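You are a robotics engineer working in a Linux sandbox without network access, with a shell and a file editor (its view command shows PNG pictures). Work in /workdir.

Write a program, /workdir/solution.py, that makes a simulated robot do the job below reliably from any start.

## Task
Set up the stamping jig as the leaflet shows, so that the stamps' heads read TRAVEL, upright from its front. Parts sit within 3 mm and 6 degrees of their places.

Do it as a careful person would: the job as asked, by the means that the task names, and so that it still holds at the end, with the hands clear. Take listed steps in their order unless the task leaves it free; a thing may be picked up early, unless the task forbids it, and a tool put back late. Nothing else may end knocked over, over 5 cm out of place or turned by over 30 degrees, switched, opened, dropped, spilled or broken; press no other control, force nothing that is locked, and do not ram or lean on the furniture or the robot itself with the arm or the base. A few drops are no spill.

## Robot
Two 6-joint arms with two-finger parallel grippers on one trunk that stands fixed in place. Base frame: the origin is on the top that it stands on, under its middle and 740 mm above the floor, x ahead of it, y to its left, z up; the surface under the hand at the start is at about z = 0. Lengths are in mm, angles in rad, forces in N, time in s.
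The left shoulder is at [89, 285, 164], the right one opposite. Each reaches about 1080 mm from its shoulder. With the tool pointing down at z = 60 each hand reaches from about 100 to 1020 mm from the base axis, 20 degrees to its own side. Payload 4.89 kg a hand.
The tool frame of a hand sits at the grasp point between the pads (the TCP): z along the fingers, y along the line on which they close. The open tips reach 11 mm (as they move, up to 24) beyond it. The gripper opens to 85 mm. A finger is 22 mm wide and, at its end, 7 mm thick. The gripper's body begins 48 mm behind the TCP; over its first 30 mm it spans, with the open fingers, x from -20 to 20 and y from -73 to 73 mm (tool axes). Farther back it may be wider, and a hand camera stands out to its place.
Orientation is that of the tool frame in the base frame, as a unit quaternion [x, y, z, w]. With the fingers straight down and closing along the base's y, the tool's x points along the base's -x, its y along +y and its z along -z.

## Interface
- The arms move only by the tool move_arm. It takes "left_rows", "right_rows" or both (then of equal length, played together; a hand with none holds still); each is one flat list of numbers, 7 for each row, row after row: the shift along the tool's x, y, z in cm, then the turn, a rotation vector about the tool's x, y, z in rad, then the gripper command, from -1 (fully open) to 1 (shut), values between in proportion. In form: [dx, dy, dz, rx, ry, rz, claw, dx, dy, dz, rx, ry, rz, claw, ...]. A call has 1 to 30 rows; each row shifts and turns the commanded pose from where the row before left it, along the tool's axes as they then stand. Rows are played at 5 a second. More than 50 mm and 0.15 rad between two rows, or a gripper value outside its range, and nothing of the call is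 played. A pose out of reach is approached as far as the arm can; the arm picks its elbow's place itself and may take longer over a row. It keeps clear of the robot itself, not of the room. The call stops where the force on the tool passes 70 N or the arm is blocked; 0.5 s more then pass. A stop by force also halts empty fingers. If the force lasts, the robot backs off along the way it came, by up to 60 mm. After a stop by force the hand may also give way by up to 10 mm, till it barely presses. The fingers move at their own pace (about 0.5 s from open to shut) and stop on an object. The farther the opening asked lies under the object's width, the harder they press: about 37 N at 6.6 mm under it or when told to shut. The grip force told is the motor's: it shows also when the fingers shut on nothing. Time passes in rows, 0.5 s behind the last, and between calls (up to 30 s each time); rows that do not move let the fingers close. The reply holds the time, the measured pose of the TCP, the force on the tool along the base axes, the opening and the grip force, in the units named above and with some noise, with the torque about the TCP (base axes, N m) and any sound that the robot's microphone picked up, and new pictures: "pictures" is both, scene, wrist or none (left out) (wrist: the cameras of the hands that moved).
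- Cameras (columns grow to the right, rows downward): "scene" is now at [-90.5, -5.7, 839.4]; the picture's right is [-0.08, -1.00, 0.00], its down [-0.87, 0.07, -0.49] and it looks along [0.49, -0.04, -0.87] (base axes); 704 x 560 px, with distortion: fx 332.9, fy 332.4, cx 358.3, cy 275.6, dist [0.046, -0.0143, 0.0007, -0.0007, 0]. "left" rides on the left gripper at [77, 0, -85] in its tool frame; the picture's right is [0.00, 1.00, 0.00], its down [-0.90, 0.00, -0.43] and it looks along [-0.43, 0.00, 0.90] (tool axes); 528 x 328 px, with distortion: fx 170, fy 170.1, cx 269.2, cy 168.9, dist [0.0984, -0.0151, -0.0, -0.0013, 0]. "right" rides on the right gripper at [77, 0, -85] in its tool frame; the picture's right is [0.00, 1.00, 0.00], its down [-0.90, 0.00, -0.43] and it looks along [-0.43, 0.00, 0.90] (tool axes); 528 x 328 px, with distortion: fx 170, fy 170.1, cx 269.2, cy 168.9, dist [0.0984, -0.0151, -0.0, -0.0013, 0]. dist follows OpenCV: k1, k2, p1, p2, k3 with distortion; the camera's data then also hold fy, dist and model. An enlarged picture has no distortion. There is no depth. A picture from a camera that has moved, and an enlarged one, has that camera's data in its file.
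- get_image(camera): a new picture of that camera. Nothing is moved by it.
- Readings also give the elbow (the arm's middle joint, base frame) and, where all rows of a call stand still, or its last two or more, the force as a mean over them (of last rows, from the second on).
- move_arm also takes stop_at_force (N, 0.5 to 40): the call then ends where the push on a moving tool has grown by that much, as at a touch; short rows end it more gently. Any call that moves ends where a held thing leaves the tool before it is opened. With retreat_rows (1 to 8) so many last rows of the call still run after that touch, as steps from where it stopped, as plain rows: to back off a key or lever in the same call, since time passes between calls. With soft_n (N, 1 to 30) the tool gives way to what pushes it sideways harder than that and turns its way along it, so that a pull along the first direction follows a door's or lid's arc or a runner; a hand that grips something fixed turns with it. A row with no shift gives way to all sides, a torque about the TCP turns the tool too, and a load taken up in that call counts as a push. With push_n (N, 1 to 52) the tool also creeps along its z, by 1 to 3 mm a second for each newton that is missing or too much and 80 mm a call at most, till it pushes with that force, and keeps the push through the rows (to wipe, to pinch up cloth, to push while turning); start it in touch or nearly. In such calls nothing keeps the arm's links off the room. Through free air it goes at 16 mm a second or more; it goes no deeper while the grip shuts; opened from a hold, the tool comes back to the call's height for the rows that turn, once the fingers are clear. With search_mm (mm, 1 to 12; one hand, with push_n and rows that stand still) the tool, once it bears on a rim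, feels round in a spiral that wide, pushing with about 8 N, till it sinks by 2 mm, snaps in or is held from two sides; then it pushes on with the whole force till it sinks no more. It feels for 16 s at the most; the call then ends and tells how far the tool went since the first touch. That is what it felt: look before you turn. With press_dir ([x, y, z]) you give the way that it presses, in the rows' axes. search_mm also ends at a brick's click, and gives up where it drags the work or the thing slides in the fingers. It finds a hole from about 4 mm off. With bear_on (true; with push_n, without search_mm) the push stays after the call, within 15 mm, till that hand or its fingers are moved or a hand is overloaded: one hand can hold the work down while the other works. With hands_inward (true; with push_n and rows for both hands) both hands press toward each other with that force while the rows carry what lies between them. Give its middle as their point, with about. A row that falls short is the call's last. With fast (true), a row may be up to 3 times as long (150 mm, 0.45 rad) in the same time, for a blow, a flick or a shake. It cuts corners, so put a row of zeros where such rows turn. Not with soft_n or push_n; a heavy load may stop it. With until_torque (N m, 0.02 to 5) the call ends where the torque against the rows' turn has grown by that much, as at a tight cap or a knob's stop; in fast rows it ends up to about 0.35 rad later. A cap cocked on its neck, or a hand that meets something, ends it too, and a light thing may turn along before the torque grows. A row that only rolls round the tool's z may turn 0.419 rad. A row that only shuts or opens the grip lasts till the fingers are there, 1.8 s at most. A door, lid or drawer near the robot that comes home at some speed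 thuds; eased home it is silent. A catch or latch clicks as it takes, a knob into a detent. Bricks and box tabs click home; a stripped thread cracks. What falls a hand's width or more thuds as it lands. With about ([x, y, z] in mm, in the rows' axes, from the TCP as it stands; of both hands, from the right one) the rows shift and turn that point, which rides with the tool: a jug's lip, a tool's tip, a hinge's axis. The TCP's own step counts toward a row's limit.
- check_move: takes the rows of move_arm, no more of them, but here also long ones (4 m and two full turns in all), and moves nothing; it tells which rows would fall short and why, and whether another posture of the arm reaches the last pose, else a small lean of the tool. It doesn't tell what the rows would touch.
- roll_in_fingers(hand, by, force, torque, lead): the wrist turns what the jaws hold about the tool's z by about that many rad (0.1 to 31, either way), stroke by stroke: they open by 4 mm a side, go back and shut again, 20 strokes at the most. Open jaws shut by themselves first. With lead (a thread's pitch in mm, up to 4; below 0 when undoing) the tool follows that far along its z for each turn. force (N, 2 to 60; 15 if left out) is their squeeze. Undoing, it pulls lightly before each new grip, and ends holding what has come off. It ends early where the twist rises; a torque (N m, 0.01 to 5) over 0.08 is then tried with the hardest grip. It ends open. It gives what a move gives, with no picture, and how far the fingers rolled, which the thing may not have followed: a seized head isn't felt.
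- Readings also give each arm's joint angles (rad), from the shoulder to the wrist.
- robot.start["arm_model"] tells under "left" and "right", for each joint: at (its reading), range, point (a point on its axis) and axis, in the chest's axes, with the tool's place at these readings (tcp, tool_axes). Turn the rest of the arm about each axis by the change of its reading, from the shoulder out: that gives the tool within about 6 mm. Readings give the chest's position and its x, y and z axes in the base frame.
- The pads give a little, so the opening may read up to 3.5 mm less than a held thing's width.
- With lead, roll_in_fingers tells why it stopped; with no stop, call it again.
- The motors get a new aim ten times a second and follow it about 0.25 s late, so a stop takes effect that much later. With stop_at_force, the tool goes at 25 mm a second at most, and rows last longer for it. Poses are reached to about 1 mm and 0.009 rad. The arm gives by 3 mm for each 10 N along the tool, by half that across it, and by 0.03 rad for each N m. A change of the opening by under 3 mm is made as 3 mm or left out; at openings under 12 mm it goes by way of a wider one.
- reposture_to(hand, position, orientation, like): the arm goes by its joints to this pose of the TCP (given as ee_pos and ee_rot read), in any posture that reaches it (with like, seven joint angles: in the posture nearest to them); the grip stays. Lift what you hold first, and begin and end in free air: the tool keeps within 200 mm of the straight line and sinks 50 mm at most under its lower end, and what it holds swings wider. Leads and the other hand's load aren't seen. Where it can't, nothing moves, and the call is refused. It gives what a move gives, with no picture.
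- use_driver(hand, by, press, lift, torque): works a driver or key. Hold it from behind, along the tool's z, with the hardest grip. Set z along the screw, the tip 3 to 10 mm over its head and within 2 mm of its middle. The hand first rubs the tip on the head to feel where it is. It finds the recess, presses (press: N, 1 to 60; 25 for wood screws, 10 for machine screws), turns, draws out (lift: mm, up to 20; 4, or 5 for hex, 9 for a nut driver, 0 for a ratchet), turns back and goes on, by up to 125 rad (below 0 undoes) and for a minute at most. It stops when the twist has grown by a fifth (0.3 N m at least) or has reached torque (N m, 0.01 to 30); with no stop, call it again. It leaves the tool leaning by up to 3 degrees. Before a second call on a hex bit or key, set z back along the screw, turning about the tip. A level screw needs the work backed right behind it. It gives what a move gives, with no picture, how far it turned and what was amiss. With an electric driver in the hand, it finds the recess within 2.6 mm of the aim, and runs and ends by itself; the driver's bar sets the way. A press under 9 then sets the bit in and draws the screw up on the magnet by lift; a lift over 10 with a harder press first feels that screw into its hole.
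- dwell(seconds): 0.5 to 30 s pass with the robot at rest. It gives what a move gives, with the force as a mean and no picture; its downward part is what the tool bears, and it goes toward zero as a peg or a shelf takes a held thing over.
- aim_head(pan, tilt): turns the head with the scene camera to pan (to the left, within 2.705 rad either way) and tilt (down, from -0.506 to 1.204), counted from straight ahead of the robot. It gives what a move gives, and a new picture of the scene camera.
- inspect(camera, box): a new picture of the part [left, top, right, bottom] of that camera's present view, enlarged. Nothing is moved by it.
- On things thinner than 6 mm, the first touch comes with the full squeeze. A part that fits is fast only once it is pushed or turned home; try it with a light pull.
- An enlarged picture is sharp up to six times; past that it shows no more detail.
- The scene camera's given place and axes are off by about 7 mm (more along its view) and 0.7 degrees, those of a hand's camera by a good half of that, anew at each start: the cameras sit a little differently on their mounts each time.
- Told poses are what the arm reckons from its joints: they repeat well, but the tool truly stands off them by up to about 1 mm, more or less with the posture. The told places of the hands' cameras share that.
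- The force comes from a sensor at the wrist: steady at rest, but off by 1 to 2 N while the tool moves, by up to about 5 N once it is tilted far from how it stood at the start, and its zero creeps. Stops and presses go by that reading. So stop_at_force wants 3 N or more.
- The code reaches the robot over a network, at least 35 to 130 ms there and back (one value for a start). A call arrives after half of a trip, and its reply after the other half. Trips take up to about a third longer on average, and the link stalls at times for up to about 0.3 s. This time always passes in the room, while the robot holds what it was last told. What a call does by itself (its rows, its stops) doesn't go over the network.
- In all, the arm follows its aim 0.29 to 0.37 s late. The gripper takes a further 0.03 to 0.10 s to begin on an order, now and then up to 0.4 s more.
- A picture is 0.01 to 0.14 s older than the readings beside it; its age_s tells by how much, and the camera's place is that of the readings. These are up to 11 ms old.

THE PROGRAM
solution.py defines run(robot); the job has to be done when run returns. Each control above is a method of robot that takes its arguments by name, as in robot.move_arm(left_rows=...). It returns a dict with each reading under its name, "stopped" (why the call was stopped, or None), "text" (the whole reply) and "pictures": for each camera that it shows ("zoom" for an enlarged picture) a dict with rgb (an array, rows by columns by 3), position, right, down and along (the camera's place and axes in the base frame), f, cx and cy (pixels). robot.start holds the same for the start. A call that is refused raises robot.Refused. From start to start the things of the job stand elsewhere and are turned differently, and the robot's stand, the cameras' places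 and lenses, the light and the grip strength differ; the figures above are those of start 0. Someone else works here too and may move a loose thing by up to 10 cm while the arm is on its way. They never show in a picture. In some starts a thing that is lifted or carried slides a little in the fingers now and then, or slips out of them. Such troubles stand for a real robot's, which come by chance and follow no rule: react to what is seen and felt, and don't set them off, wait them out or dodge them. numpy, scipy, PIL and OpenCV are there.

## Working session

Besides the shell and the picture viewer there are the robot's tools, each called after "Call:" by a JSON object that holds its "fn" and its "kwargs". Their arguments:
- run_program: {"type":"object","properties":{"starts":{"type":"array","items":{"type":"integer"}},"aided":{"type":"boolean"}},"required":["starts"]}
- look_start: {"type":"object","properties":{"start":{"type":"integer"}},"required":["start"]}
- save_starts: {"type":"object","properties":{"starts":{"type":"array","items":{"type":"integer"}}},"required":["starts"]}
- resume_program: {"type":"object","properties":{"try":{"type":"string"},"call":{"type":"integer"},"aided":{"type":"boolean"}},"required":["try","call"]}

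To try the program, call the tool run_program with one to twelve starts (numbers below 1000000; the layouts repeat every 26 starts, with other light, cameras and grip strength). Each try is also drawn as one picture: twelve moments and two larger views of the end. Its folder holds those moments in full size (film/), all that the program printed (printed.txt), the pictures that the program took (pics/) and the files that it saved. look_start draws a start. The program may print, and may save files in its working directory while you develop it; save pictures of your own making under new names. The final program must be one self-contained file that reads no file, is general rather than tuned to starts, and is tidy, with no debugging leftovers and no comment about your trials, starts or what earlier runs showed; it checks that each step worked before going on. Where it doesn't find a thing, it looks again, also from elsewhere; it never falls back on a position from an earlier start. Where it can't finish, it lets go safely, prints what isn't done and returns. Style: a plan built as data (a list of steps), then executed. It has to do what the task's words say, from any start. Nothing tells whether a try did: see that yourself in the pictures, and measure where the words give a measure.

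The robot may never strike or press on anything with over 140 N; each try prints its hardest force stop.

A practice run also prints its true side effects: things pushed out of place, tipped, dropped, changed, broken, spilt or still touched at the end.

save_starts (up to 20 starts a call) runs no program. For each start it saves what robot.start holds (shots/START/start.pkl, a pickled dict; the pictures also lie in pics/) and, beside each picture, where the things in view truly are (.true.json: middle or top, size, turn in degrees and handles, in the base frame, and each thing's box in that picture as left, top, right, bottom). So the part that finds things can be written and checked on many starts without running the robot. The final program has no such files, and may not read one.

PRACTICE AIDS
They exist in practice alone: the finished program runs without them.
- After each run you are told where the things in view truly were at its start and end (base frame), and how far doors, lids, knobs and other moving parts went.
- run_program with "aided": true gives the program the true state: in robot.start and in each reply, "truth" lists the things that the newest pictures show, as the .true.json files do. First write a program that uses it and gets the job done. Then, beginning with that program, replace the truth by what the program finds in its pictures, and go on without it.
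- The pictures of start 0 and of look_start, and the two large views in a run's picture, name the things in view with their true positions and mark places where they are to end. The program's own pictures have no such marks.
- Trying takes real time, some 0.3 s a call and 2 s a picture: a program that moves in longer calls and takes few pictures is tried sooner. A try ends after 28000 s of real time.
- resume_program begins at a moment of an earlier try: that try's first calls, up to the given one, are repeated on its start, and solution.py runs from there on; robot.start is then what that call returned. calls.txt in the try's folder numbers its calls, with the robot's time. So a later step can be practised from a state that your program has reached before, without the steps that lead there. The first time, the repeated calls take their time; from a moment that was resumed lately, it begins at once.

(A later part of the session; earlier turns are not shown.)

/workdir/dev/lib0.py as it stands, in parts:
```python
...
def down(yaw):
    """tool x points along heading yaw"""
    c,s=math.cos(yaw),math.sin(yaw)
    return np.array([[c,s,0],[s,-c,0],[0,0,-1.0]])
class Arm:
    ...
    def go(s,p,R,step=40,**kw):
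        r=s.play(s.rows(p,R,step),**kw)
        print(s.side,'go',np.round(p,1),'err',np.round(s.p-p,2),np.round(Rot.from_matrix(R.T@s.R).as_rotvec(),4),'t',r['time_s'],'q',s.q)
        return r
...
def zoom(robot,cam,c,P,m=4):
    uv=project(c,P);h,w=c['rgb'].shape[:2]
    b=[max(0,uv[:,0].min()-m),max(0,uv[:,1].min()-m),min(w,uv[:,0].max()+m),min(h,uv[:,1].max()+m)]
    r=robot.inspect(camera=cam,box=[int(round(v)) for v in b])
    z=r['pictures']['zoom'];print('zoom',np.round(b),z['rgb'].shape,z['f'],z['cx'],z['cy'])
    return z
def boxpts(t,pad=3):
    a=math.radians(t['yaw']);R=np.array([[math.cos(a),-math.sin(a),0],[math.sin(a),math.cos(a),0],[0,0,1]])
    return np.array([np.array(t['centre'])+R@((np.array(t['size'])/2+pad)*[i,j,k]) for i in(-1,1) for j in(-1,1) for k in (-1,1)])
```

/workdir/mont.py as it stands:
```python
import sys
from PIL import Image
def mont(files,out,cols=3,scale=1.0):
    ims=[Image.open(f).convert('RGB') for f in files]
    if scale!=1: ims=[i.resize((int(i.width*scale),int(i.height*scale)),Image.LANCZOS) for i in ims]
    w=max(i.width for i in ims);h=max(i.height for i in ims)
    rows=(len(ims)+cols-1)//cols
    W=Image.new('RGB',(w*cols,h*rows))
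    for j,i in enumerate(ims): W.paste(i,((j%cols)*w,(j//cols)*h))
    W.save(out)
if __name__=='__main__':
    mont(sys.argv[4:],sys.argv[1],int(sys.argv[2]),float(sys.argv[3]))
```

View /tmp/a.png

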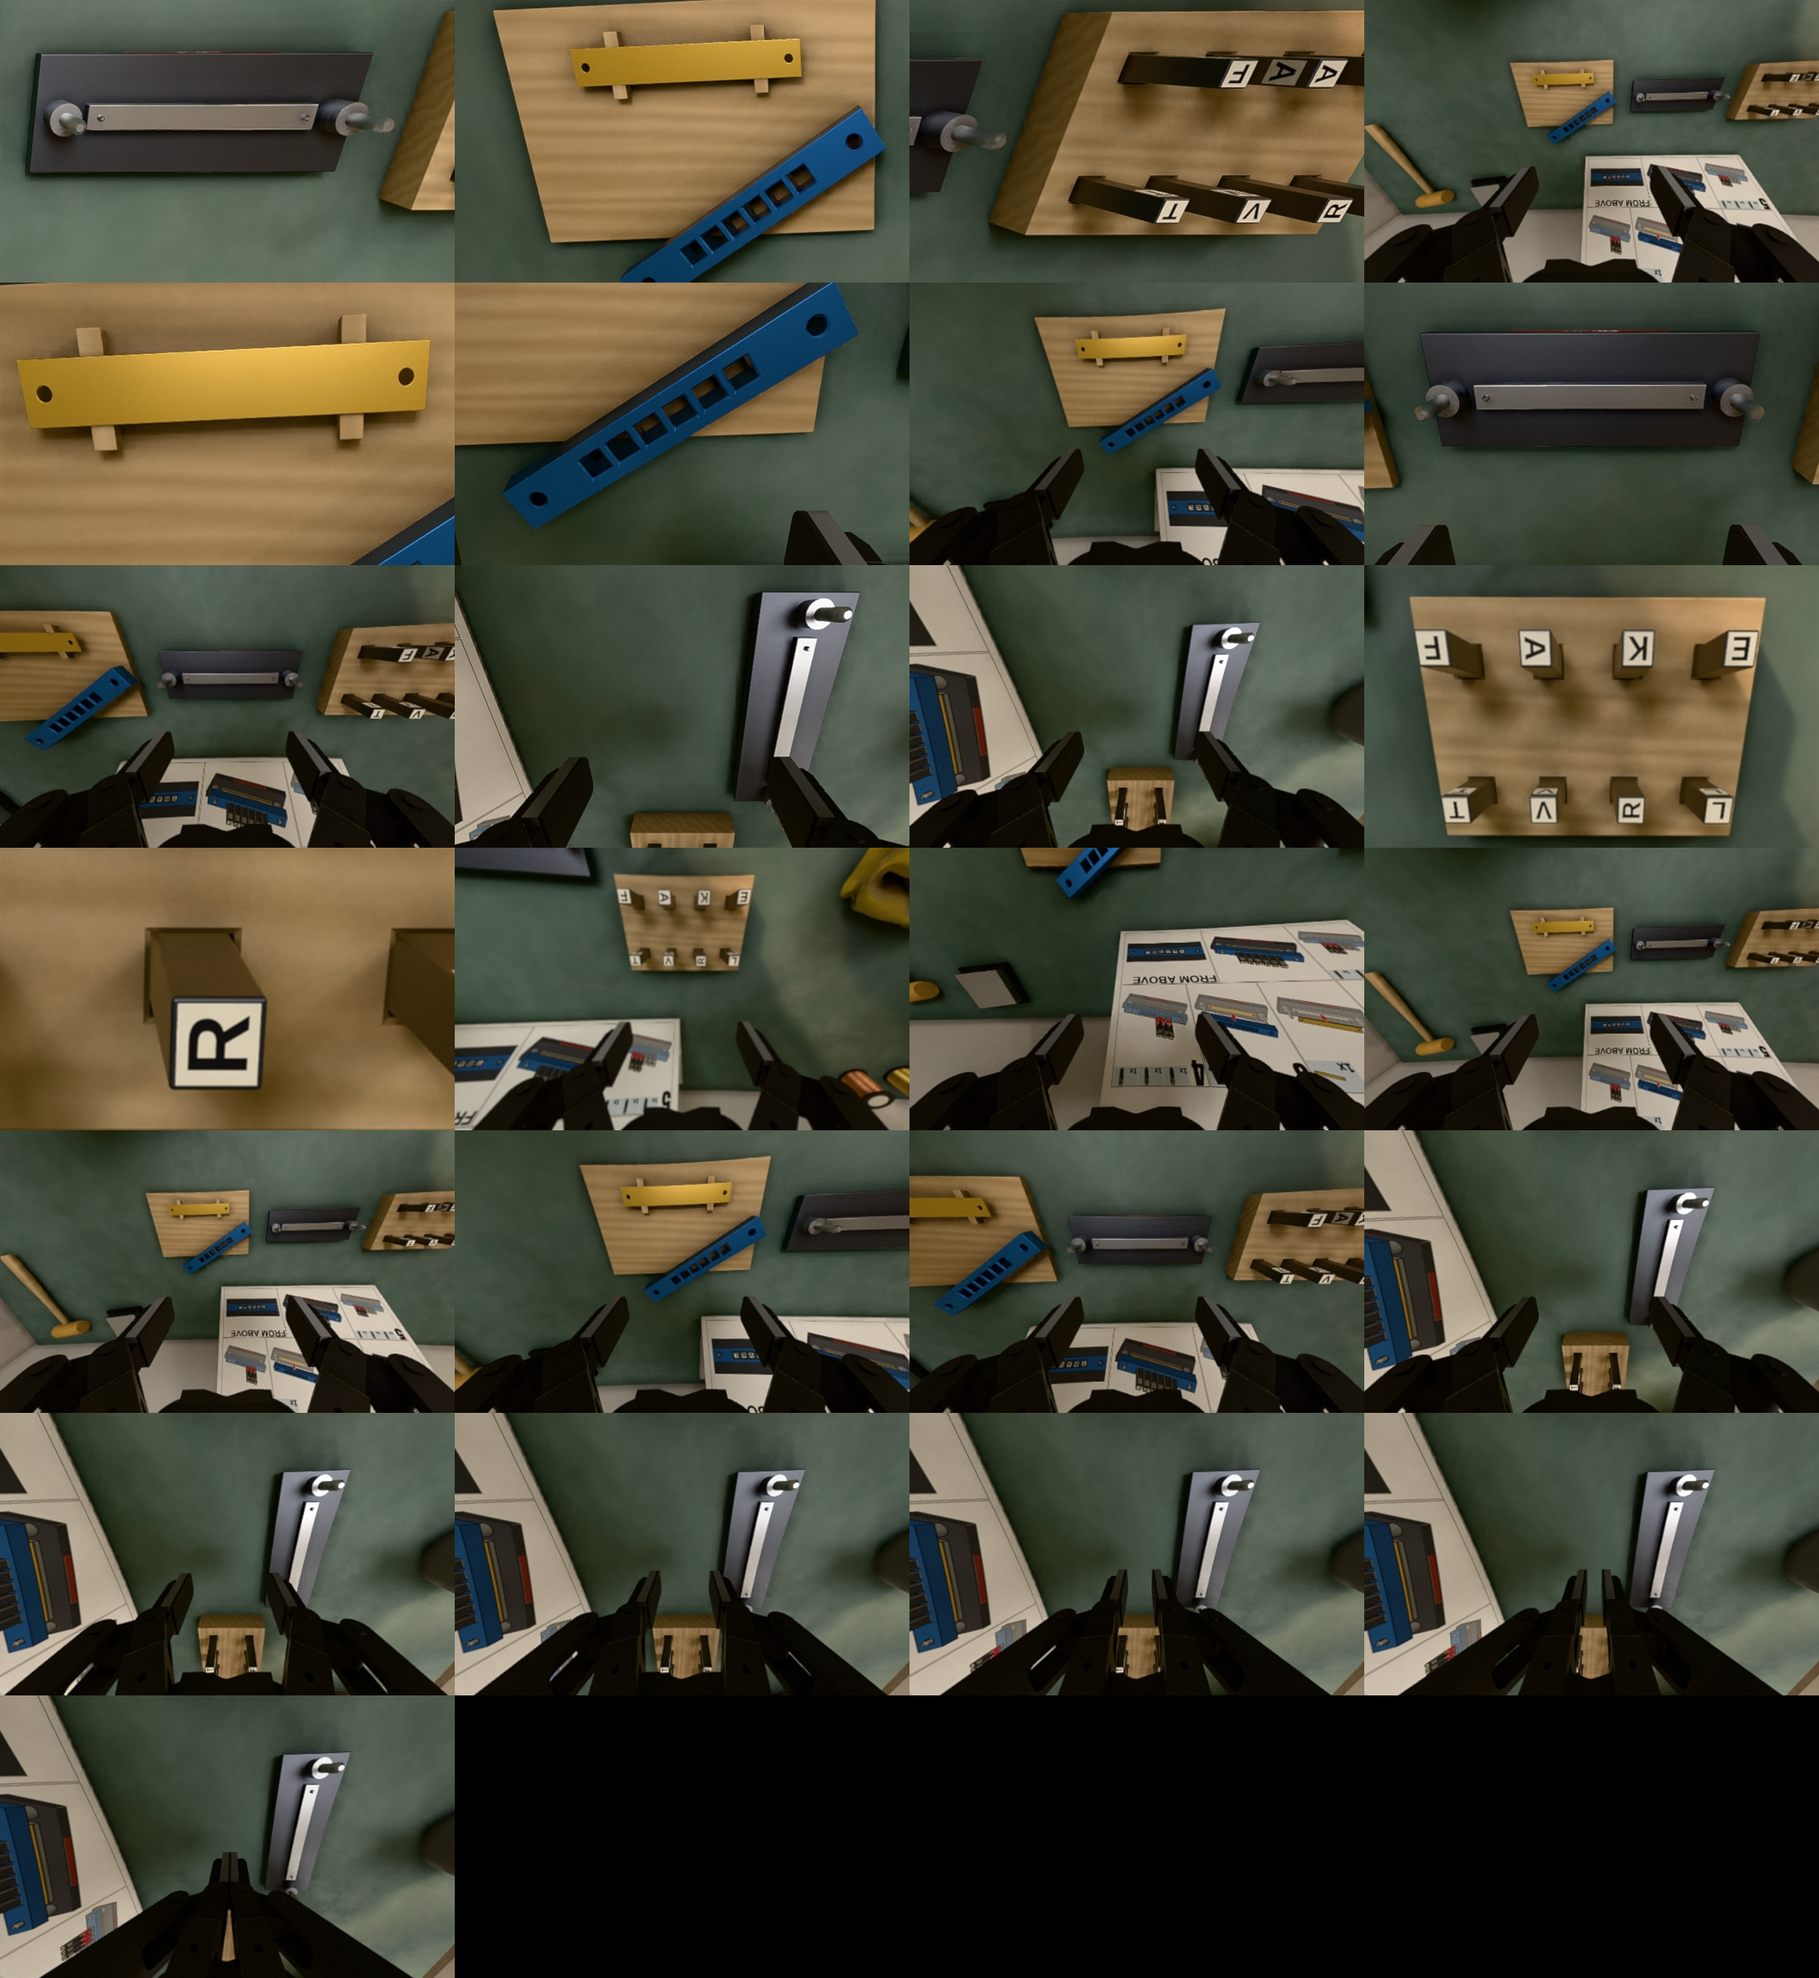

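```bash
cd /workdir; cat dev/lib0.py > solution.py; cat >> solution.py <<'EOF'
import re
def run(robot):
    L=Arm(robot,'left');R=Arm(robot,'right')
    for a in (L,R):
        a.go(a.p+[0,0,60],a.R)
    def sweep(a,p):
        res={}
        why=set()
        for sg in (1,-1):
            mid=np.array([max(p[0],330),p[1]*0.7+0.3*a.p[1],250.])
            rows=[[*(a.R.T@(mid-a.p)/10),0,0,0,0.5],[*(a.R.T@(np.array(p)-mid)/10),0,0,0,0.5]]+[[0,0,0,0,0,-sg*math.radians(15),0.5]]*16
            r=robot.check_move(**{a.side+'_rows':[float(v) for row in rows for v in row]})
            t=r['text']
            bad=[]
            if 'short' in t:
                m=re.search(r'short: row ([0-9, to\-]+)\(row \d+: ([^;]*)',t)
                bad=[int(v) for v in re.findall(r'\d+',m.group(1))];why.add(m.group(2))
            for k in range(17): res[sg*k]='x' if k+2 in bad else '.'
        print(a.side,p,''.join(res[k]+('|' if k in(-1,0) else '') for k in range(-16,17)),why)
    R.go([400,-450,300],down(math.pi))
    L.go([400,300,300],down(math.pi))
    for x in (230,290,350):
        for y in (140,250,310,360,407):
            for z in (80,170): sweep(L,[x,y,z])
    for x in (170,240,370):
        for y in (-200,-80,20,150): 
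            for z in (45,170): sweep(L,[x,y,z])
    L.go([400,750,300],down(math.pi))
    R.go([400,-200,300],down(math.pi))
    for x in (230,290,390):
        for y in (250,310,407):
            for z in (80,170): sweep(R,[x,y,z])
    for x in (170,220,290,370):
        for y in (-400,-300,-220,-100,20,150): 
            for z in (45,170): sweep(R,[x,y,z])
EOF
```

```text
(no output)
```

Call:
{"fn": "run_program", "kwargs": {"starts": [19]}}

```text
start 19: the program ran to its end; ended at 30 s after 246 calls; force stops 0; side effects: none; picture: runs/006_start19/film.png
truly, at the start (base frame, mm): stamping jig middle [365.0, 149.0, 31.0], turned -143.0 degrees; long brass tag middle [341.0, -90.0, 20.0], turned -98.0 degrees; stamp guide middle [414.0, -100.0, 20.0], turned -98.0 degrees; letter e stamp middle [330.0, 407.0, 39.0], turned -90.0 degrees; letter a stamp middle [330.0, 331.0, 39.0], turned 0.0 degrees; letter l stamp middle [390.0, 407.0, 39.0], turned -90.0 degrees; letter r stamp middle [390.0, 369.0, 39.0], turned -180.0 degrees; letter v stamp middle [390.0, 331.0, 39.0], turned -90.0 degrees; letter t stamp middle [390.0, 293.0, 39.0], turned -90.0 degrees; stamping jig leaflet middle [616.0, 98.0, 133.0], turned -86.0 degrees; jig parts board middle [378.0, -95.0, 10.0], turned -98.0 degrees; duster middle [318.0, 649.0, 23.0], its own corners [[354.0, 673.0, 1.0], [297.0, 732.0, 1.0], [340.0, 738.0, 28.0], [269.0, 569.0, 1.0]], 18% lying open; letter k stamp middle [330.0, 369.0, 39.0], turned -90.0 degrees; copper wire spool middle [675.0, 725.0, 24.0], turned 90.0 degrees; stamp rack middle [360.0, 350.0, 14.0], turned -90.0 degrees; letter f stamp middle [330.0, 293.0, 39.0], turned -90.0 degrees
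truly, at the end (base frame, mm): stamping jig middle [365.0, 149.0, 31.0], turned -143.0 degrees; long brass tag middle [341.0, -90.0, 20.0], turned -98.0 degrees; stamp guide middle [414.0, -100.0, 20.0], turned -98.0 degrees; letter e stamp middle [330.0, 407.0, 39.0], turned -90.0 degrees; letter a stamp middle [330.0, 331.0, 39.0], turned 0.0 degrees; letter l stamp middle [390.0, 407.0, 39.0], turned -90.0 degrees; letter r stamp middle [390.0, 369.0, 39.0], turned -180.0 degrees; letter v stamp middle [390.0, 331.0, 39.0], turned -90.0 degrees; letter t stamp middle [390.0, 293.0, 39.0], turned -90.0 degrees; duster middle [318.0, 649.0, 23.0], its own corners [[354.0, 673.0, 1.0], [297.0, 732.0, 1.0], [340.0, 738.0, 28.0], [269.0, 569.0, 1.0]], 18% lying open; jig parts board middle [378.0, -95.0, 10.0], turned -98.0 degrees; brass wire spool middle [660.0, 810.0, 24.0], turned 90.0 degrees; copper wire spool middle [675.0, 725.0, 24.0], turned 90.0 degrees; stamping block middle [650.0, -370.0, 15.0], turned -82.0 degrees; stamping jig leaflet middle [616.0, 98.0, 133.0], turned -86.0 degrees
oulder)'}
right [290, -400, 45] xxxxxxxxxxxxxxxx|.|xxxxxxxxxxxxxxxx {"the arm would meet the robot's body"}
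right [290, -400, 170] xxx.............|.|.........xxxxxxx {'joint 6 at its end (1 is at the shoulder)'}
right [290, -300, 45] xxxx............|.|...........xxxxx {'joint 6 at its end (1 is at the shoulder)'}
right [290, -300, 170] xxxx............|.|...........xxxxx {'joint 6 at its end (1 is at the shoulder)'}
right [290, -220, 45] xxxxxx..........|.|............xxxx {'joint 6 at its end (1 is at the shoulder)'}
right [290, -220, 170] xxxxxx..........|.|............xxxx {'joint 6 at its end (1 is at the shoulder)'}
right [290, -100, 45] xxxxxxx.........|.|..............xx {'joint 6 at its end (1 is at the shoulder)'}
right [290, -100, 170] xxxxxxx.........|.|..............xx {'joint 6 at its end (1 is at the shoulder)'}
right [290, 20, 45] xxxxxxxx........|.|...............x {'joint 6 at its end (1 is at the shoulder)'}
right [290, 20, 170] xxxxxxxx........|.|...............x {'joint 6 at its end (1 is at the shoulder)'}
right [290, 150, 45] xxxxxxxx........|.|...............x {'joint 6 at its end (1 is at the shoulder)'}
right [290, 150, 170] xxxxxxxx........|.|...............x {'joint 6 at its end (1 is at the shoulder)'}
right [370, -400, 45] xxx.............|.|..........xxxxxx {'joint 6 at its end (1 is at the shoulder)'}
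right [370, -400, 170] xxx.............|.|..........xxxxxx {'joint 6 at its end (1 is at the shoulder)'}
right [370, -300, 45] xxxx............|.|...........xxxxx {'joint 6 at its end (1 is at the shoulder)'}
right [370, -300, 170] xxxx............|.|...........xxxxx {'joint 6 at its end (1 is at the shoulder)'}
right [370, -220, 45] xxxxx...........|.|............xxxx {'joint 6 at its end (1 is at the shoulder)'}
right [370, -220, 170] xxxxx...........|.|............xxxx {'joint 6 at its end (1 is at the shoulder)'}
right [370, -100, 45] xxxxxx..........|.|.............xxx {'joint 6 at its end (1 is at the shoulder)'}
right [370, -100, 170] xxxxxx..........|.|.............xxx {'joint 6 at its end (1 is at the shoulder)'}
right [370, 20, 45] xxxxxxx.........|.|..............xx {'joint 6 at its end (1 is at the shoulder)'}
right [370, 20, 170] xxxxxxx.........|.|..............xx {'joint 6 at its end (1 is at the shoulder)'}
right [370, 150, 45] xxxxxxxx........|.|...............x {'joint 6 at its end (1 is at the shoulder)'}
right [370, 150, 170] xxxxxxxx........|.|...............x {'joint 6 at its end (1 is at the shoulder)'}
```

```bash
cd /workdir; cat runs/006*/printed.txt | sed "s/the arm would meet the robot's body/BODY/; s/set()//" | cut -c1-150
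```

```text
left go [451.4 603.3 403. ] err [ 0.1 -0.3  0.2] [-0.    -0.002 -0.   ] t 1.1 q [-0.752, -0.182, 0.0, 1.592, 1.412, 1.573, -0.752]
right go [560.9  -6.3 303.3] err [-0.5 -0.3  0.1] [-0.002 -0.002  0.   ] t 2.2 q [0.483, 0.346, 0.0, 1.272, 1.616, 1.573, 0.485]
right go [ 400 -450  300] err [0.4 0.1 0.6] [-0.004  0.002  0.002] t 5.4 q [-0.492, -0.431, 0.0, 2.021, 1.588, 1.569, -0.49]
left go [400 300 300] err [-0.4  0.2  0.2] [ 0.     0.002 -0.   ] t 7.9 q [-0.042, -0.377, 0.0, 1.991, 1.611, 1.571, -0.042]
left [230, 140, 80] xx..............|.|.........xxxxxxx {'joint 6 at its end (1 is at the shoulder)'}
left [230, 140, 170] xx..............|.|.........xxxxxxx {'joint 6 at its end (1 is at the shoulder)'}
left [230, 250, 80] xxxx............|.|...........xxxxx {'joint 6 at its end (1 is at the shoulder)'}
left [230, 250, 170] xxxx............|.|...........xxxxx {'joint 6 at its end (1 is at the shoulder)'}
left [230, 310, 80] xxxxxxxxxxxxxxxx|x|xxxxxxxxxxxxxxxx {"BODY"}
left [230, 310, 170] xxxxx...........|.|............xxxx {'joint 6 at its end (1 is at the shoulder)'}
left [230, 360, 80] xxxxxxxxxxxxxxxx|x|xxxxxxxxxxxxxxxx {"BODY"}
left [230, 360, 170] xxxxxxxxxxxxxxxx|.|....xxxxxxxxxxxx {"BODY"}
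left [230, 407, 80] xxxxxxxxxxxxxxxx|x|xxxxxxxxxxxxxxxx {"BODY"}
left [230, 407, 170] xxxxxxxxxxxxxxxx|x|xxxxxxxxxxxxxxxx {"BODY"}
left [290, 140, 80] xxx.............|.|.........xxxxxxx {'joint 6 at its end (1 is at the shoulder)'}
left [290, 140, 170] xxx.............|.|.........xxxxxxx {'joint 6 at its end (1 is at the shoulder)'}
left [290, 250, 80] xxxx............|.|...........xxxxx {'joint 6 at its end (1 is at the shoulder)'}
left [290, 250, 170] xxxx............|.|...........xxxxx {'joint 6 at its end (1 is at the shoulder)'}
left [290, 310, 80] xxxxx...........|.|............xxxx {'joint 6 at its end (1 is at the shoulder)'}
left [290, 310, 170] xxxxx...........|.|............xxxx {'joint 6 at its end (1 is at the shoulder)'}
left [290, 360, 80] xxxxxx..........|.|.............xxx {'joint 6 at its end (1 is at the shoulder)'}
left [290, 360, 170] xxxxxx..........|.|.............xxx {'joint 6 at its end (1 is at the shoulder)'}
left [290, 407, 80] xxxxxxx.........|.|..............xx {'joint 6 at its end (1 is at the shoulder)'}
left [290, 407, 170] xxxxxxx.........|.|..............xx {'joint 6 at its end (1 is at the shoulder)'}
left [350, 140, 80] xxx.............|.|..........xxxxxx {'joint 6 at its end (1 is at the shoulder)'}
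left [350, 140, 170] xxx.............|.|..........xxxxxx {'joint 6 at its end (1 is at the shoulder)'}
left [350, 250, 80] xxxx............|.|...........xxxxx {'joint 6 at its end (1 is at the shoulder)'}
left [350, 250, 170] xxxx............|.|...........xxxxx {'joint 6 at its end (1 is at the shoulder)'}
left [350, 310, 80] xxxxx...........|.|............xxxx {'joint 6 at its end (1 is at the shoulder)'}
left [350, 310, 170] xxxxx...........|.|............xxxx {'joint 6 at its end (1 is at the shoulder)'}
left [350, 360, 80] xxxxxx..........|.|............xxxx {'joint 6 at its end (1 is at the shoulder)'}
left [350, 360, 170] xxxxxx..........|.|............xxxx {'joint 6 at its end (1 is at the shoulder)'}
left [350, 407, 80] xxxxxx..........|.|.............xxx {'joint 6 at its end (1 is at the shoulder)'}
left [350, 407, 170] xxxxxx..........|.|.............xxx {'joint 6 at its end (1 is at the shoulder)'}
left [170, -200, 45] xxxxxxxxxxxxxxxx|x|xxxxxxxxxxxxxxxx {'the arm would meet the other arm'}
left [170, -200, 170] xxxxxxxxxxxxxxxx|x|xxxxxxxxxxxxxxxx {'the arm would meet the other arm'}
left [170, -80, 45] ................|.|.......xxxxxxxxx {'joint 6 at its end (1 is at the shoulder)'}
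left [170, -80, 170] ................|.|.......xxxxxxxxx {'joint 6 at its end (1 is at the shoulder)'}
left [170, 20, 45] x...............|.|........xxxxxxxx {'joint 6 at its end (1 is at the shoulder)'}
left [170, 20, 170] x...............|.|........xxxxxxxx {'joint 6 at its end (1 is at the shoulder)'}
left [170, 150, 45] xx..............|.|.........xxxxxxx {'joint 6 at its end (1 is at the shoulder)'}
left [170, 150, 170] xx..............|.|.........xxxxxxx {'joint 6 at its end (1 is at the shoulder)'}
left [240, -200, 45] ................|.|xxxxxxxxxxxx.... {'the arm would meet the other arm'}
left [240, -200, 170] xxxxxxxxxxxxxx..|.|.......xxxxxxxxx {'the arm would meet the other arm'}
left [240, -80, 45] x...............|.|........xxxxxxxx {'joint 6 at its end (1 is at the shoulder)'}
left [240, -80, 170] x...............|.|........xxxxxxxx {'joint 6 at its end (1 is at the shoulder)'}
left [240, 20, 45] x...............|.|........xxxxxxxx {'joint 6 at its end (1 is at the shoulder)'}
left [240, 20, 170] x...............|.|........xxxxxxxx {'joint 6 at its end (1 is at the shoulder)'}
left [240, 150, 45] xx..............|.|.........xxxxxxx {'joint 6 at its end (1 is at the shoulder)'}
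left [240, 150, 170] xx..............|.|.........xxxxxxx {'joint 6 at its end (1 is at the shoulder)'}
left [370, -200, 45] x...............|.|........xxxxxxxx {'joint 6 at its end (1 is at the shoulder)'}
left [370, -200, 170] x...............|.|........xxxxxxxx {'joint 6 at its end (1 is at the shoulder)'}
left [370, -80, 45] xx..............|.|........xxxxxxxx {'joint 6 at its end (1 is at the shoulder)'}
left [370, -80, 170] xx..............|.|........xxxxxxxx {'joint 6 at its end (1 is at the shoulder)'}
left [370, 20, 45] xx..............|.|.........xxxxxxx {'joint 6 at its end (1 is at the shoulder)'}
left [370, 20, 170] xx..............|.|.........xxxxxxx {'joint 6 at its end (1 is at the shoulder)'}
left [370, 150, 45] xxx.............|.|..........xxxxxx {'joint 6 at its end (1 is at the shoulder)'}
left [370, 150, 170] xxx.............|.|..........xxxxxx {'joint 6 at its end (1 is at the shoulder)'}
left go [400 750 300] err [-0.1  0.6 -0.4] [ 0.004  0.002 -0.   ] t 18.8 q [-1.058, -0.079, 0.0, 1.766, 1.682, 1.571, -1.058]
right go [ 400 -200  300] err [-1.   0.2 -1.1] [0.008 0.002 0.002] t 20.9 q [0.241, -0.257, 0.0, 1.913, 1.653, 1.576, 0.243]
right [230, 250, 80] xxxxxxxxxxxxxxxx|x|xxxxxxxxxxxxxxxx {'the arm would meet the other arm'}
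right [230, 250, 170] xxxxxxxxxxxxxxxx|x|xxxxxxxxxxxxxxxx {'the arm would meet the other arm'}
right [230, 310, 80] xxxxxxxxxxxxxxxx|x|xxxxxxxxxxxxxxxx {'the arm would meet the other arm'}
right [230, 310, 170] xxxxxxxxxxxxxxxx|x|xxxxxxxxxxxxxxxx {'the arm would meet the other arm'}
right [230, 407, 80] xxxxxxxxxxxxxxxx|x|xxxxxxxxxxxxxxxx {'the arm would meet the other arm'}
right [230, 407, 170] xxxxxxxxxxxxxxxx|x|xxxxxxxxxxxxxxxx {'the arm would meet the other arm'}
right [290, 250, 80] xxxxxxxxxxxxxxxx|.|.xxxxxxxxxxxxxxx {'the arm would meet the other arm'}
right [290, 250, 170] xxxxxxxxxxxxxxxx|.|.xxxxxxxxxxxxxxx {'the arm would meet the other arm'}
right [290, 310, 80] xxxxxxxxxxxxxxxx|x|xxxxxxxxxxxxxxxx {'the arm would meet the other arm'}
right [290, 310, 170] xxxxxxxxxxxxxxxx|x|xxxxxxxxxxxxxxxx {'the arm would meet the other arm'}
right [290, 407, 80] xxxxxxxxxxxxxxxx|x|xxxxxxxxxxxxxxxx {'the arm would meet the other arm'}
right [290, 407, 170] xxxxxxxxxxxxxxxx|x|xxxxxxxxxxxxxxxx {'the arm would meet the other arm'}
right [390, 250, 80] xxxxxxxx........|.|...............x {'joint 6 at its end (1 is at the shoulder)'}
right [390, 250, 170] xxxxxxxx........|.|...............x {'joint 6 at its end (1 is at the shoulder)'}
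right [390, 310, 80] xxxxxxxx........|.|...............x {'joint 6 at its end (1 is at the shoulder)'}
right [390, 310, 170] xxxxxxxx........|.|...............x {'joint 6 at its end (1 is at the shoulder)'}
right [390, 407, 80] xxxxxxxxx.......|.|...............x {'joint 6 at its end (1 is at the shoulder)'}
right [390, 407, 170] xxxxxxxxx.......|.|...............x {'joint 3, 6 at its end (1 is at the shoulder)'}
right [170, -400, 45] xxxxxxxxxxxxxxxx|x|xxxxxxxxxxxxxxxx {"BODY"}
right [170, -400, 170] xxxxxxxxxxxxxxxx|x|xxxxxxxxxxxxxxxx {"BODY"}
right [170, -300, 45] xxxxxxxxxxxxxxxx|x|xxxxxxxxxxxxxxxx {"BODY"}
right [170, -300, 170] xxxxxxxxxxxxxxx.|.|xxxxxxxxxxxxxxxx {"BODY"}
right [170, -220, 45] xxxxxxxxxxxxxxxx|x|xxxxxxxxxxxxxxxx {"BODY"}
right [170, -220, 170] xxxxxx..........|.|.............xxx {'joint 6 at its end (1 is at the shoulder)'}
right [170, -100, 45] xxxxxxxx........|.|...............x {'joint 6 at its end (1 is at the shoulder)'}
right [170, -100, 170] xxxxxxxx........|.|...............x {'joint 6 at its end (1 is at the shoulder)'}
right [170, 20, 45] xxxxxxxxx.......|.|...............x {'joint 6 at its end (1 is at the shoulder)'}
right [170, 20, 170] xxxxxxxxx.......|.|...............x {'joint 6 at its end (1 is at the shoulder)'}
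right [170, 150, 45] xxxxxxxxx.......|.|................ {'joint 6 at its end (1 is at the shoulder)'}
right [170, 150, 170] xxxxxxxxx.......|.|................ {'joint 6 at its end (1 is at the shoulder)'}
right [220, -400, 45] xxxxxxxxxxxxxxxx|x|xxxxxxxxxxxxxxxx {"BODY"}
right [220, -400, 170] xxxxxxxxxxxxxxxx|x|xxxxxxxxxxxxxxxx {"BODY"}
right [220, -300, 45] xxxxxxxxxxxxxxxx|x|xxxxxxxxxxxxxxxx {"BODY"}
right [220, -300, 170] xxxxxxxxxxx.....|.|....xxxxxxxxxxxx {"BODY"}
right [220, -220, 45] xxxxxx..........|.|.............xxx {'joint 6 at its end (1 is at the shoulder)'}
right [220, -220, 170] xxxxxx..........|.|.............xxx {'joint 6 at its end (1 is at the shoulder)'}
right [220, -100, 45] xxxxxxx.........|.|..............xx {'joint 6 at its end (1 is at the shoulder)'}
right [220, -100, 170] xxxxxxx.........|.|..............xx {'joint 6 at its end (1 is at the shoulder)'}
right [220, 20, 45] xxxxxxxx........|.|...............x {'joint 6 at its end (1 is at the shoulder)'}
right [220, 20, 170] xxxxxxxx........|.|...............x {'joint 6 at its end (1 is at the shoulder)'}
right [220, 150, 45] xxxxxxxxx.......|.|...............x {'joint 6 at its end (1 is at the shoulder)'}
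right [220, 150, 170] xxxxxxxxx.......|.|...............x {'joint 6 at its end (1 is at the shoulder)'}
right [290, -400, 45] xxxxxxxxxxxxxxxx|.|xxxxxxxxxxxxxxxx {"BODY"}
right [290, -400, 170] xxx.............|.|.........xxxxxxx {'joint 6 at its end (1 is at the shoulder)'}
right [290, -300, 45] xxxx............|.|...........xxxxx {'joint 6 at its end (1 is at the shoulder)'}
right [290, -300, 170] xxxx............|.|...........xxxxx {'joint 6 at its end (1 is at the shoulder)'}
right [290, -220, 45] xxxxxx..........|.|............xxxx {'joint 6 at its end (1 is at the shoulder)'}
right [290, -220, 170] xxxxxx..........|.|............xxxx {'joint 6 at its end (1 is at the shoulder)'}
right [290, -100, 45] xxxxxxx.........|.|..............xx {'joint 6 at its end (1 is at the shoulder)'}
right [290, -100, 170] xxxxxxx.........|.|..............xx {'joint 6 at its end (1 is at the shoulder)'}
right [290, 20, 45] xxxxxxxx........|.|...............x {'joint 6 at its end (1 is at the shoulder)'}
right [290, 20, 170] xxxxxxxx........|.|...............x {'joint 6 at its end (1 is at the shoulder)'}
right [290, 150, 45] xxxxxxxx........|.|...............x {'joint 6 at its end (1 is at the shoulder)'}
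right [290, 150, 170] xxxxxxxx........|.|...............x {'joint 6 at its end (1 is at the shoulder)'}
right [370, -400, 45] xxx.............|.|..........xxxxxx {'joint 6 at its end (1 is at the shoulder)'}
right [370, -400, 170] xxx.............|.|..........xxxxxx {'joint 6 at its end (1 is at the shoulder)'}
right [370, -300, 45] xxxx............|.|...........xxxxx {'joint 6 at its end (1 is at the shoulder)'}
right [370, -300, 170] xxxx............|.|...........xxxxx {'joint 6 at its end (1 is at the shoulder)'}
right [370, -220, 45] xxxxx...........|.|............xxxx {'joint 6 at its end (1 is at the shoulder)'}
right [370, -220, 170] xxxxx...........|.|............xxxx {'joint 6 at its end (1 is at the shoulder)'}
right [370, -100, 45] xxxxxx..........|.|.............xxx {'joint 6 at its end (1 is at the shoulder)'}
right [370, -100, 170] xxxxxx..........|.|.............xxx {'joint 6 at its end (1 is at the shoulder)'}
right [370, 20, 45] xxxxxxx.........|.|..............xx {'joint 6 at its end (1 is at the shoulder)'}
right [370, 20, 170] xxxxxxx.........|.|..............xx {'joint 6 at its end (1 is at the shoulder)'}
right [370, 150, 45] xxxxxxxx........|.|...............x {'joint 6 at its end (1 is at the shoulder)'}
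right [370, 150, 170] xxxxxxxx........|.|...............x {'joint 6 at its end (1 is at the shoulder)'}
```

```bash
cd /workdir; python3 -c "
from PIL import Image
for f in ['runs/006_start19/film.png','runs/006_start19/film/11_30s.png']:
    try: print(Image.open(f).size)
    except Exception as e: print(e)
"; ls runs/006_start19/film; python3 mont.py /tmp/a.png 4 0.65 shots/{17,21,24,25,18,23,15,16}/pics/000_scene.png
```

```text
(1280, 1000)
(640, 400)
00_0s.png
01_5s.png
02_5s.png
03_10s.png
04_10s.png
05_15s.png
06_15s.png
07_21s.png
08_21s.png
09_26s.png
10_26s.png
11_30s.png
```

View /workdir/runs/006_start19/film.png

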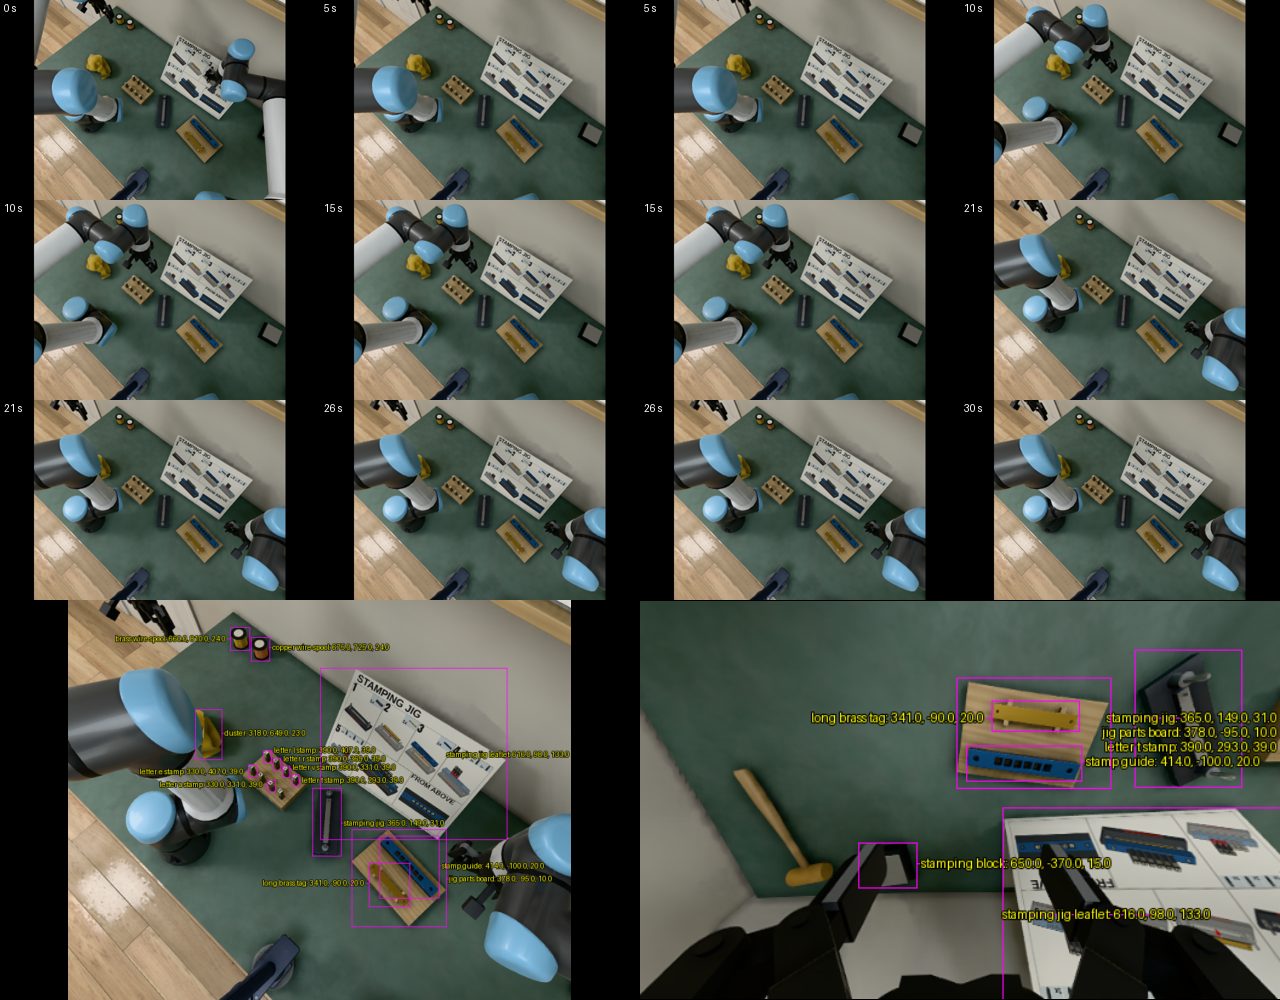

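View /tmp/a.png

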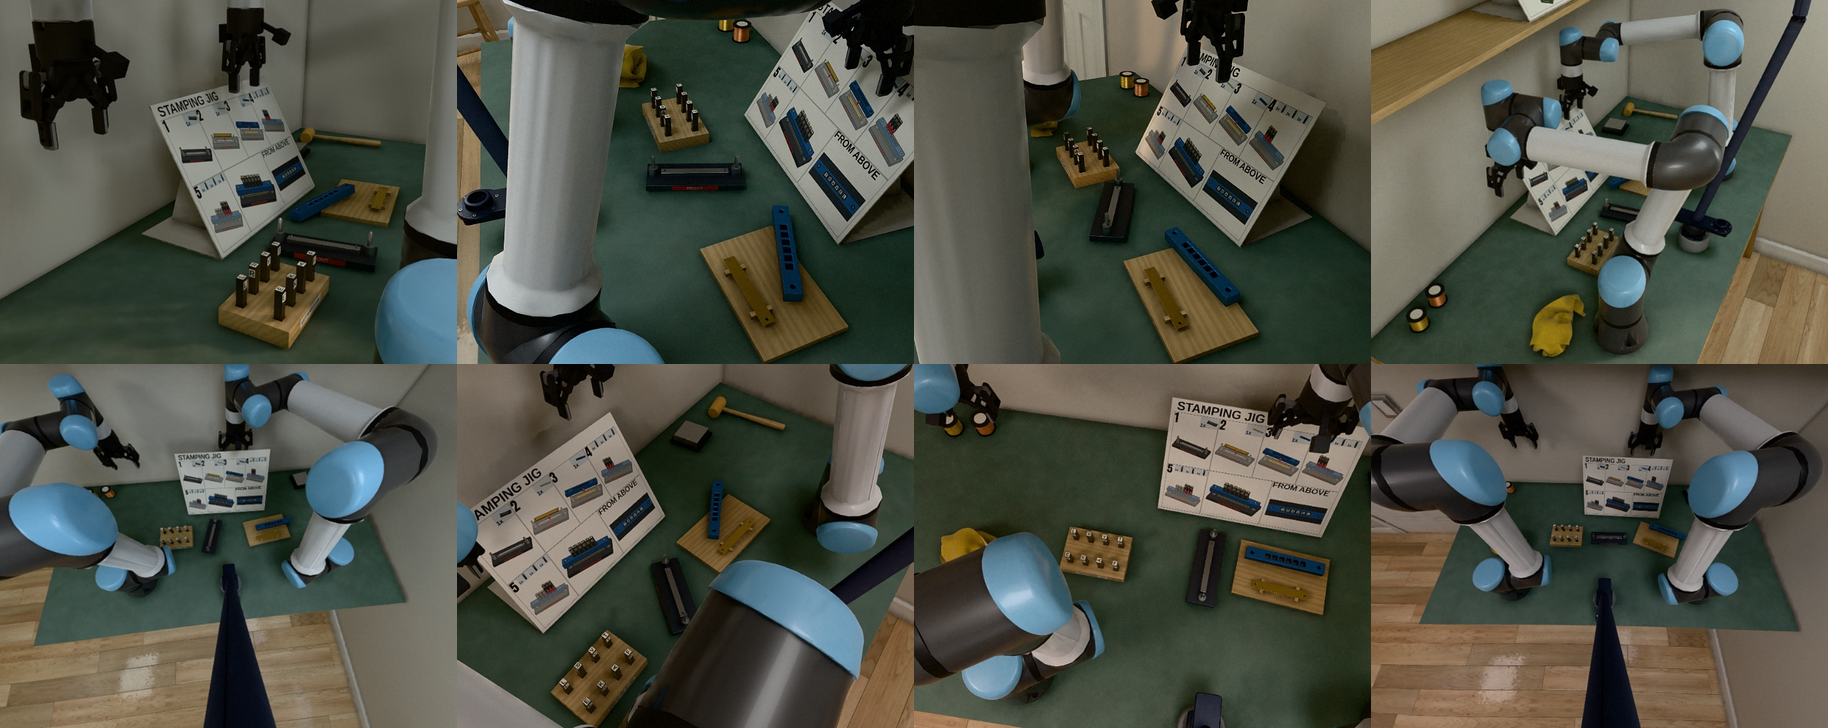

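```bash
cd /workdir
cat dev/lib0.py > solution.py; cat >> solution.py <<'EOF'
import re
def run(robot):
    L=Arm(robot,'left');R=Arm(robot,'right')
    for a in (L,R):
        a.go(a.p+[-20,0,60],a.R)
    def sweep(a,p):
        res={}
        why=set()
        for sg in (1,-1):
            mid=np.array([max(p[0],330),p[1]*0.7+0.3*a.p[1],200.])
            rows=[[*(a.R.T@(mid-a.p)/10),0,0,0,0.5],[*(a.R.T@(np.array(p)-mid)/10),0,0,0,0.5]]+[[0,0,0,0,0,-sg*math.radians(15),0.5]]*16
            r=robot.check_move(**{a.side+'_rows':[float(v) for row in rows for v in row]})
            t=r['text']
            bad=[]
            if 'short' in t:
                m=re.search(r'short: row ([0-9, to\-]+)\(row \d+: ([^;]*)',t)
                bad=[int(v) for v in re.findall(r'\d+',m.group(1))];why.add(m.group(2)[-14:])
            for k in range(17): res[sg*k]='x' if k+2 in bad else '.'
        print('S',p,''.join(res[k]+('|' if k in(-1,0) else '') for k in range(-16,17)),why)
    R.go([350,-200,300],down(math.pi))
    L.go([430,550,450],down(math.pi))
    for ang in (60,90,120,150,175):
        a=math.radians(ang)
        L.go([60+440*math.cos(a),420+440*math.sin(a),560],down(math.pi+a))
    robot.get_image(camera='left');robot.get_image(camera='scene')
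    for p in ([230,250,80],[230,310,80],[230,360,80],[230,407,80],[230,407,180],[230,407,250],[180,400,80],[290,407,180],[340,407,180],[390,407,180],[340,350,250],[230,480,180]):
        sweep(R,p)
    T={t['name']:t for t in robot.start['truth']}
    data=[]
    def shot(a,name,t,parts=1):
        r=robot.get_image(camera=a.side);c=r['pictures'][a.side]
        T.update({t['name']:t for t in r['truth']})
        tt=T[t]
        data.append((name,t,'full',c,tt,a.p,a.R))
        for k in range(parts):
            t2=dict(tt);al=math.radians(tt['yaw']);l=tt['size'][0]
            t2['size']=[l/parts,*tt['size'][1:]];t2['centre']=np.array(tt['centre'])+np.array([math.cos(al),math.sin(al),0])*l*((k+.5)/parts-.5)
            z=zoom(robot,a.side,c,boxpts(t2),2);Image.fromarray(z['rgb']).save(f'{name}_{k}.png')
            data.append((name,t,k,z,tt,a.p,a.R))
    j=np.array(T['stamping jig']['centre'])
    R.go([j[0],j[1],120],down(math.pi));shot(R,'j0','stamping jig',1)
    j=np.array(T['stamping jig']['centre'])
    for k,ang in enumerate((180,270,360,270,90)):
        R.go([j[0],j[1],120],down(math.radians(ang)))
        if k!=3: shot(R,f'j{k+1}','stamping jig',3)
    R.go([j[0],j[1],120],down(math.pi))
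    R.go([j[0]-40,j[1],110],down(math.pi)@Rot.from_rotvec([0,-0.3,0]).as_matrix());shot(R,'j6','stamping jig',3)
    R.go([j[0],j[1],150],down(math.pi))
    for n,t in (('t','long brass tag'),('g','stamp guide')):
        j=np.array(T[t]['centre'])
        R.go([j[0]+50,j[1],100],down(math.pi));shot(R,n+'0',t,3)
        R.go([j[0],j[1],100],down(math.pi*1.5));shot(R,n+'1',t,2)
        R.go([j[0],j[1],100],down(math.pi))
    pickle.dump(data,open('data.pkl','wb'))
EOF
```

```text
(no output)
```

Call:
{"fn": "run_program", "kwargs": {"starts": [2], "aided": true}}

```text
start 2: the program ran to its end; ended at 58 s after 86 calls; force stops 0; side effects: none; picture: runs/007_start2/film.png
truly, at the start (base frame, mm): stamping jig middle [260.0, 30.0, 31.0], turned -90.0 degrees; long brass tag middle [223.0, -211.0, 20.0], turned -98.0 degrees; stamp guide middle [297.0, -222.0, 20.0], turned -98.0 degrees; letter e stamp middle [230.0, 307.0, 39.0], turned -90.0 degrees; letter a stamp middle [230.0, 231.0, 39.0], turned 0.0 degrees; letter l stamp middle [290.0, 307.0, 39.0], turned -90.0 degrees; letter r stamp middle [290.0, 269.0, 39.0], turned -180.0 degrees; letter v stamp middle [290.0, 231.0, 39.0], turned -90.0 degrees; letter t stamp middle [290.0, 193.0, 39.0], turned -90.0 degrees; stamping jig leaflet middle [481.0, 80.0, 133.0], turned -89.0 degrees; copper wire spool middle [575.0, 625.0, 24.0], turned 90.0 degrees; brass wire spool middle [560.0, 710.0, 24.0], turned 90.0 degrees; jig parts board middle [261.0, -217.0, 10.0], turned -98.0 degrees; letter f stamp middle [230.0, 193.0, 39.0], turned -90.0 degrees; stamp rack middle [260.0, 250.0, 14.0], turned -90.0 degrees; letter k stamp middle [230.0, 269.0, 39.0], turned -90.0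 degrees
truly, at the end (base frame, mm): stamping jig middle [260.0, 30.0, 31.0], turned -90.0 degrees; long brass tag middle [223.0, -211.0, 20.0], turned -98.0 degrees; stamp guide middle [297.0, -222.0, 20.0], turned -98.0 degrees; letter e stamp middle [230.0, 307.0, 39.0], turned -90.0 degrees; letter a stamp middle [230.0, 231.0, 39.0], turned 0.0 degrees; letter l stamp middle [290.0, 307.0, 39.0], turned -90.0 degrees; letter r stamp middle [290.0, 269.0, 39.0], turned -180.0 degrees; letter v stamp middle [290.0, 231.0, 39.0], turned -90.0 degrees; letter t stamp middle [290.0, 193.0, 39.0], turned -90.0 degrees; jig parts board middle [261.0, -217.0, 10.0], turned -98.0 degrees; stamping jig leaflet middle [481.0, 80.0, 133.0], turned -89.0 degrees; stamping block middle [550.0, -470.0, 15.0], turned -82.0 degrees; letter f stamp middle [230.0, 193.0, 39.0], turned -90.0 degrees; duster middle [218.0, 549.0, 23.0], its own corners [[254.0, 573.0, 1.0], [197.0, 632.0, 1.0], [240.0, 638.0, 28.0], [169.0, 469.0, 1.0]], 18% lying open
21. 313. 213.] (328, 528, 3) 612.0 264.5 170.8
zoom [288. 121. 393. 214.] (328, 528, 3) 605.3 19.2 168.9
right go [260.  30. 120.] err [0.5 0.  0. ] [-0.0014  0.0014 -0.    ] t 31.5 q [0.876, 0.124, 0.0, 2.054, 2.176, 1.569, -0.696]
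right go [260.  30. 120.] err [-0.1  0.5 -0.5] [0.0015 0.0044 0.776 ] t 35.8 q [0.876, 0.122, 0.0, 2.058, 2.183, 1.567, -3.061]
zoom [148.  49. 281. 186.] (328, 528, 3) 422.9 393.3 286.0
zoom [214. 110. 328. 223.] (328, 528, 3) 499.6 258.6 171.0
zoom [262. 147. 367. 255.] (328, 528, 3) 527.0 127.6 67.6
right go [260.  30. 120.] err [-1.6  1.  -0.6] [-0.0025 -0.0051  2.3386] t 37.4 q [0.883, 0.124, 0.0, 2.054, 2.178, 1.576, -3.061]
right go [220.  30. 110.] err [38.   2.   9.4] [0.3476 0.1436 2.3172] t 38.3 q [0.885, 0.126, 0.0, 2.053, 2.178, 1.574, -3.06]
zoom [149.  48. 283. 186.] (328, 528, 3) 420.1 389.0 286.2
zoom [215. 110. 330. 223.] (328, 528, 3) 499.6 254.2 171.0
zoom [264. 147. 368. 255.] (328, 528, 3) 527.0 123.1 67.6
right go [260.  30. 150.] err [ -3.5   2.2 -30.4] [-0.0127 -0.0025  2.3297] t 39.9 q [0.89, 0.124, 0.0, 2.059, 2.189, 1.58, -3.063]
right go [ 273. -211.  100.] err [-17.1 243.2  19.6] [-0.0127 -0.0152  2.3297] t 40.8 q [0.895, 0.126, 0.0, 2.056, 2.183, 1.587, -3.058]
zoom [327. 241. 364. 276.] (328, 528, 3) 1668.9 -456.4 -679.7
zoom [340. 258. 376. 291.] (328, 528, 3) 1789.0 -624.7 -889.9
zoom [353. 274. 387. 305.] (328, 528, 3) 1932.8 -813.7 -1121.7
right go [ 223. -211.  100.] err [-0.1  0.4 -0.4] [-0.0028 -0.0057 -0.    ] t 45.8 q [0.375, -0.531, 0.0, 2.604, 2.073, 1.566, -1.197]
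zoom [247. 159. 283. 223.] (328, 528, 3) 880.3 285.6 51.3
zoom [253.  92. 296. 175.] (328, 528, 3) 684.6 242.7 303.7
right go [ 223. -211.  100.] err [ 0.   0.3 -0.5] [ 0.004 -0.002 -0.   ] t 49.4 q [0.384, -0.525, 0.0, 2.602, 2.077, 1.574, 0.384]
right go [ 347. -222.  100.] err [ 0.9 -0.4 -0.3] [ 0.004  0.002 -0.002] t 50.9 q [0.211, -0.209, 0.0, 2.431, 2.22, 1.574, 0.208]
zoom [292. 101. 393. 157.] (328, 528, 3) 931.8 -123.2 378.2
zoom [227.  90. 317. 148.] (328, 528, 3) 986.3 247.7 448.2
zoom [141.  75. 244. 138.] (328, 528, 3) 903.5 652.6 484.3
right go [ 297. -222.  100.] err [-1.   0.1  0.2] [ 0.0028 -0.0057  0.0014] t 54.7 q [0.244, -0.354, 0.0, 2.524, 2.171, 1.567, -1.325]
zoom [240. 156. 287. 247.] (328, 528, 3) 624.2 284.5 47.1
zoom [248.  46. 310. 179.] (328, 528, 3) 437.2 238.9 302.4
right go [ 297. -222.  100.] err [ 0.1  0.  -0.1] [-0.002  0.002 -0.002] t 58.3 q [0.246, -0.349, 0.0, 2.52, 2.171, 1.569, 0.244]
```

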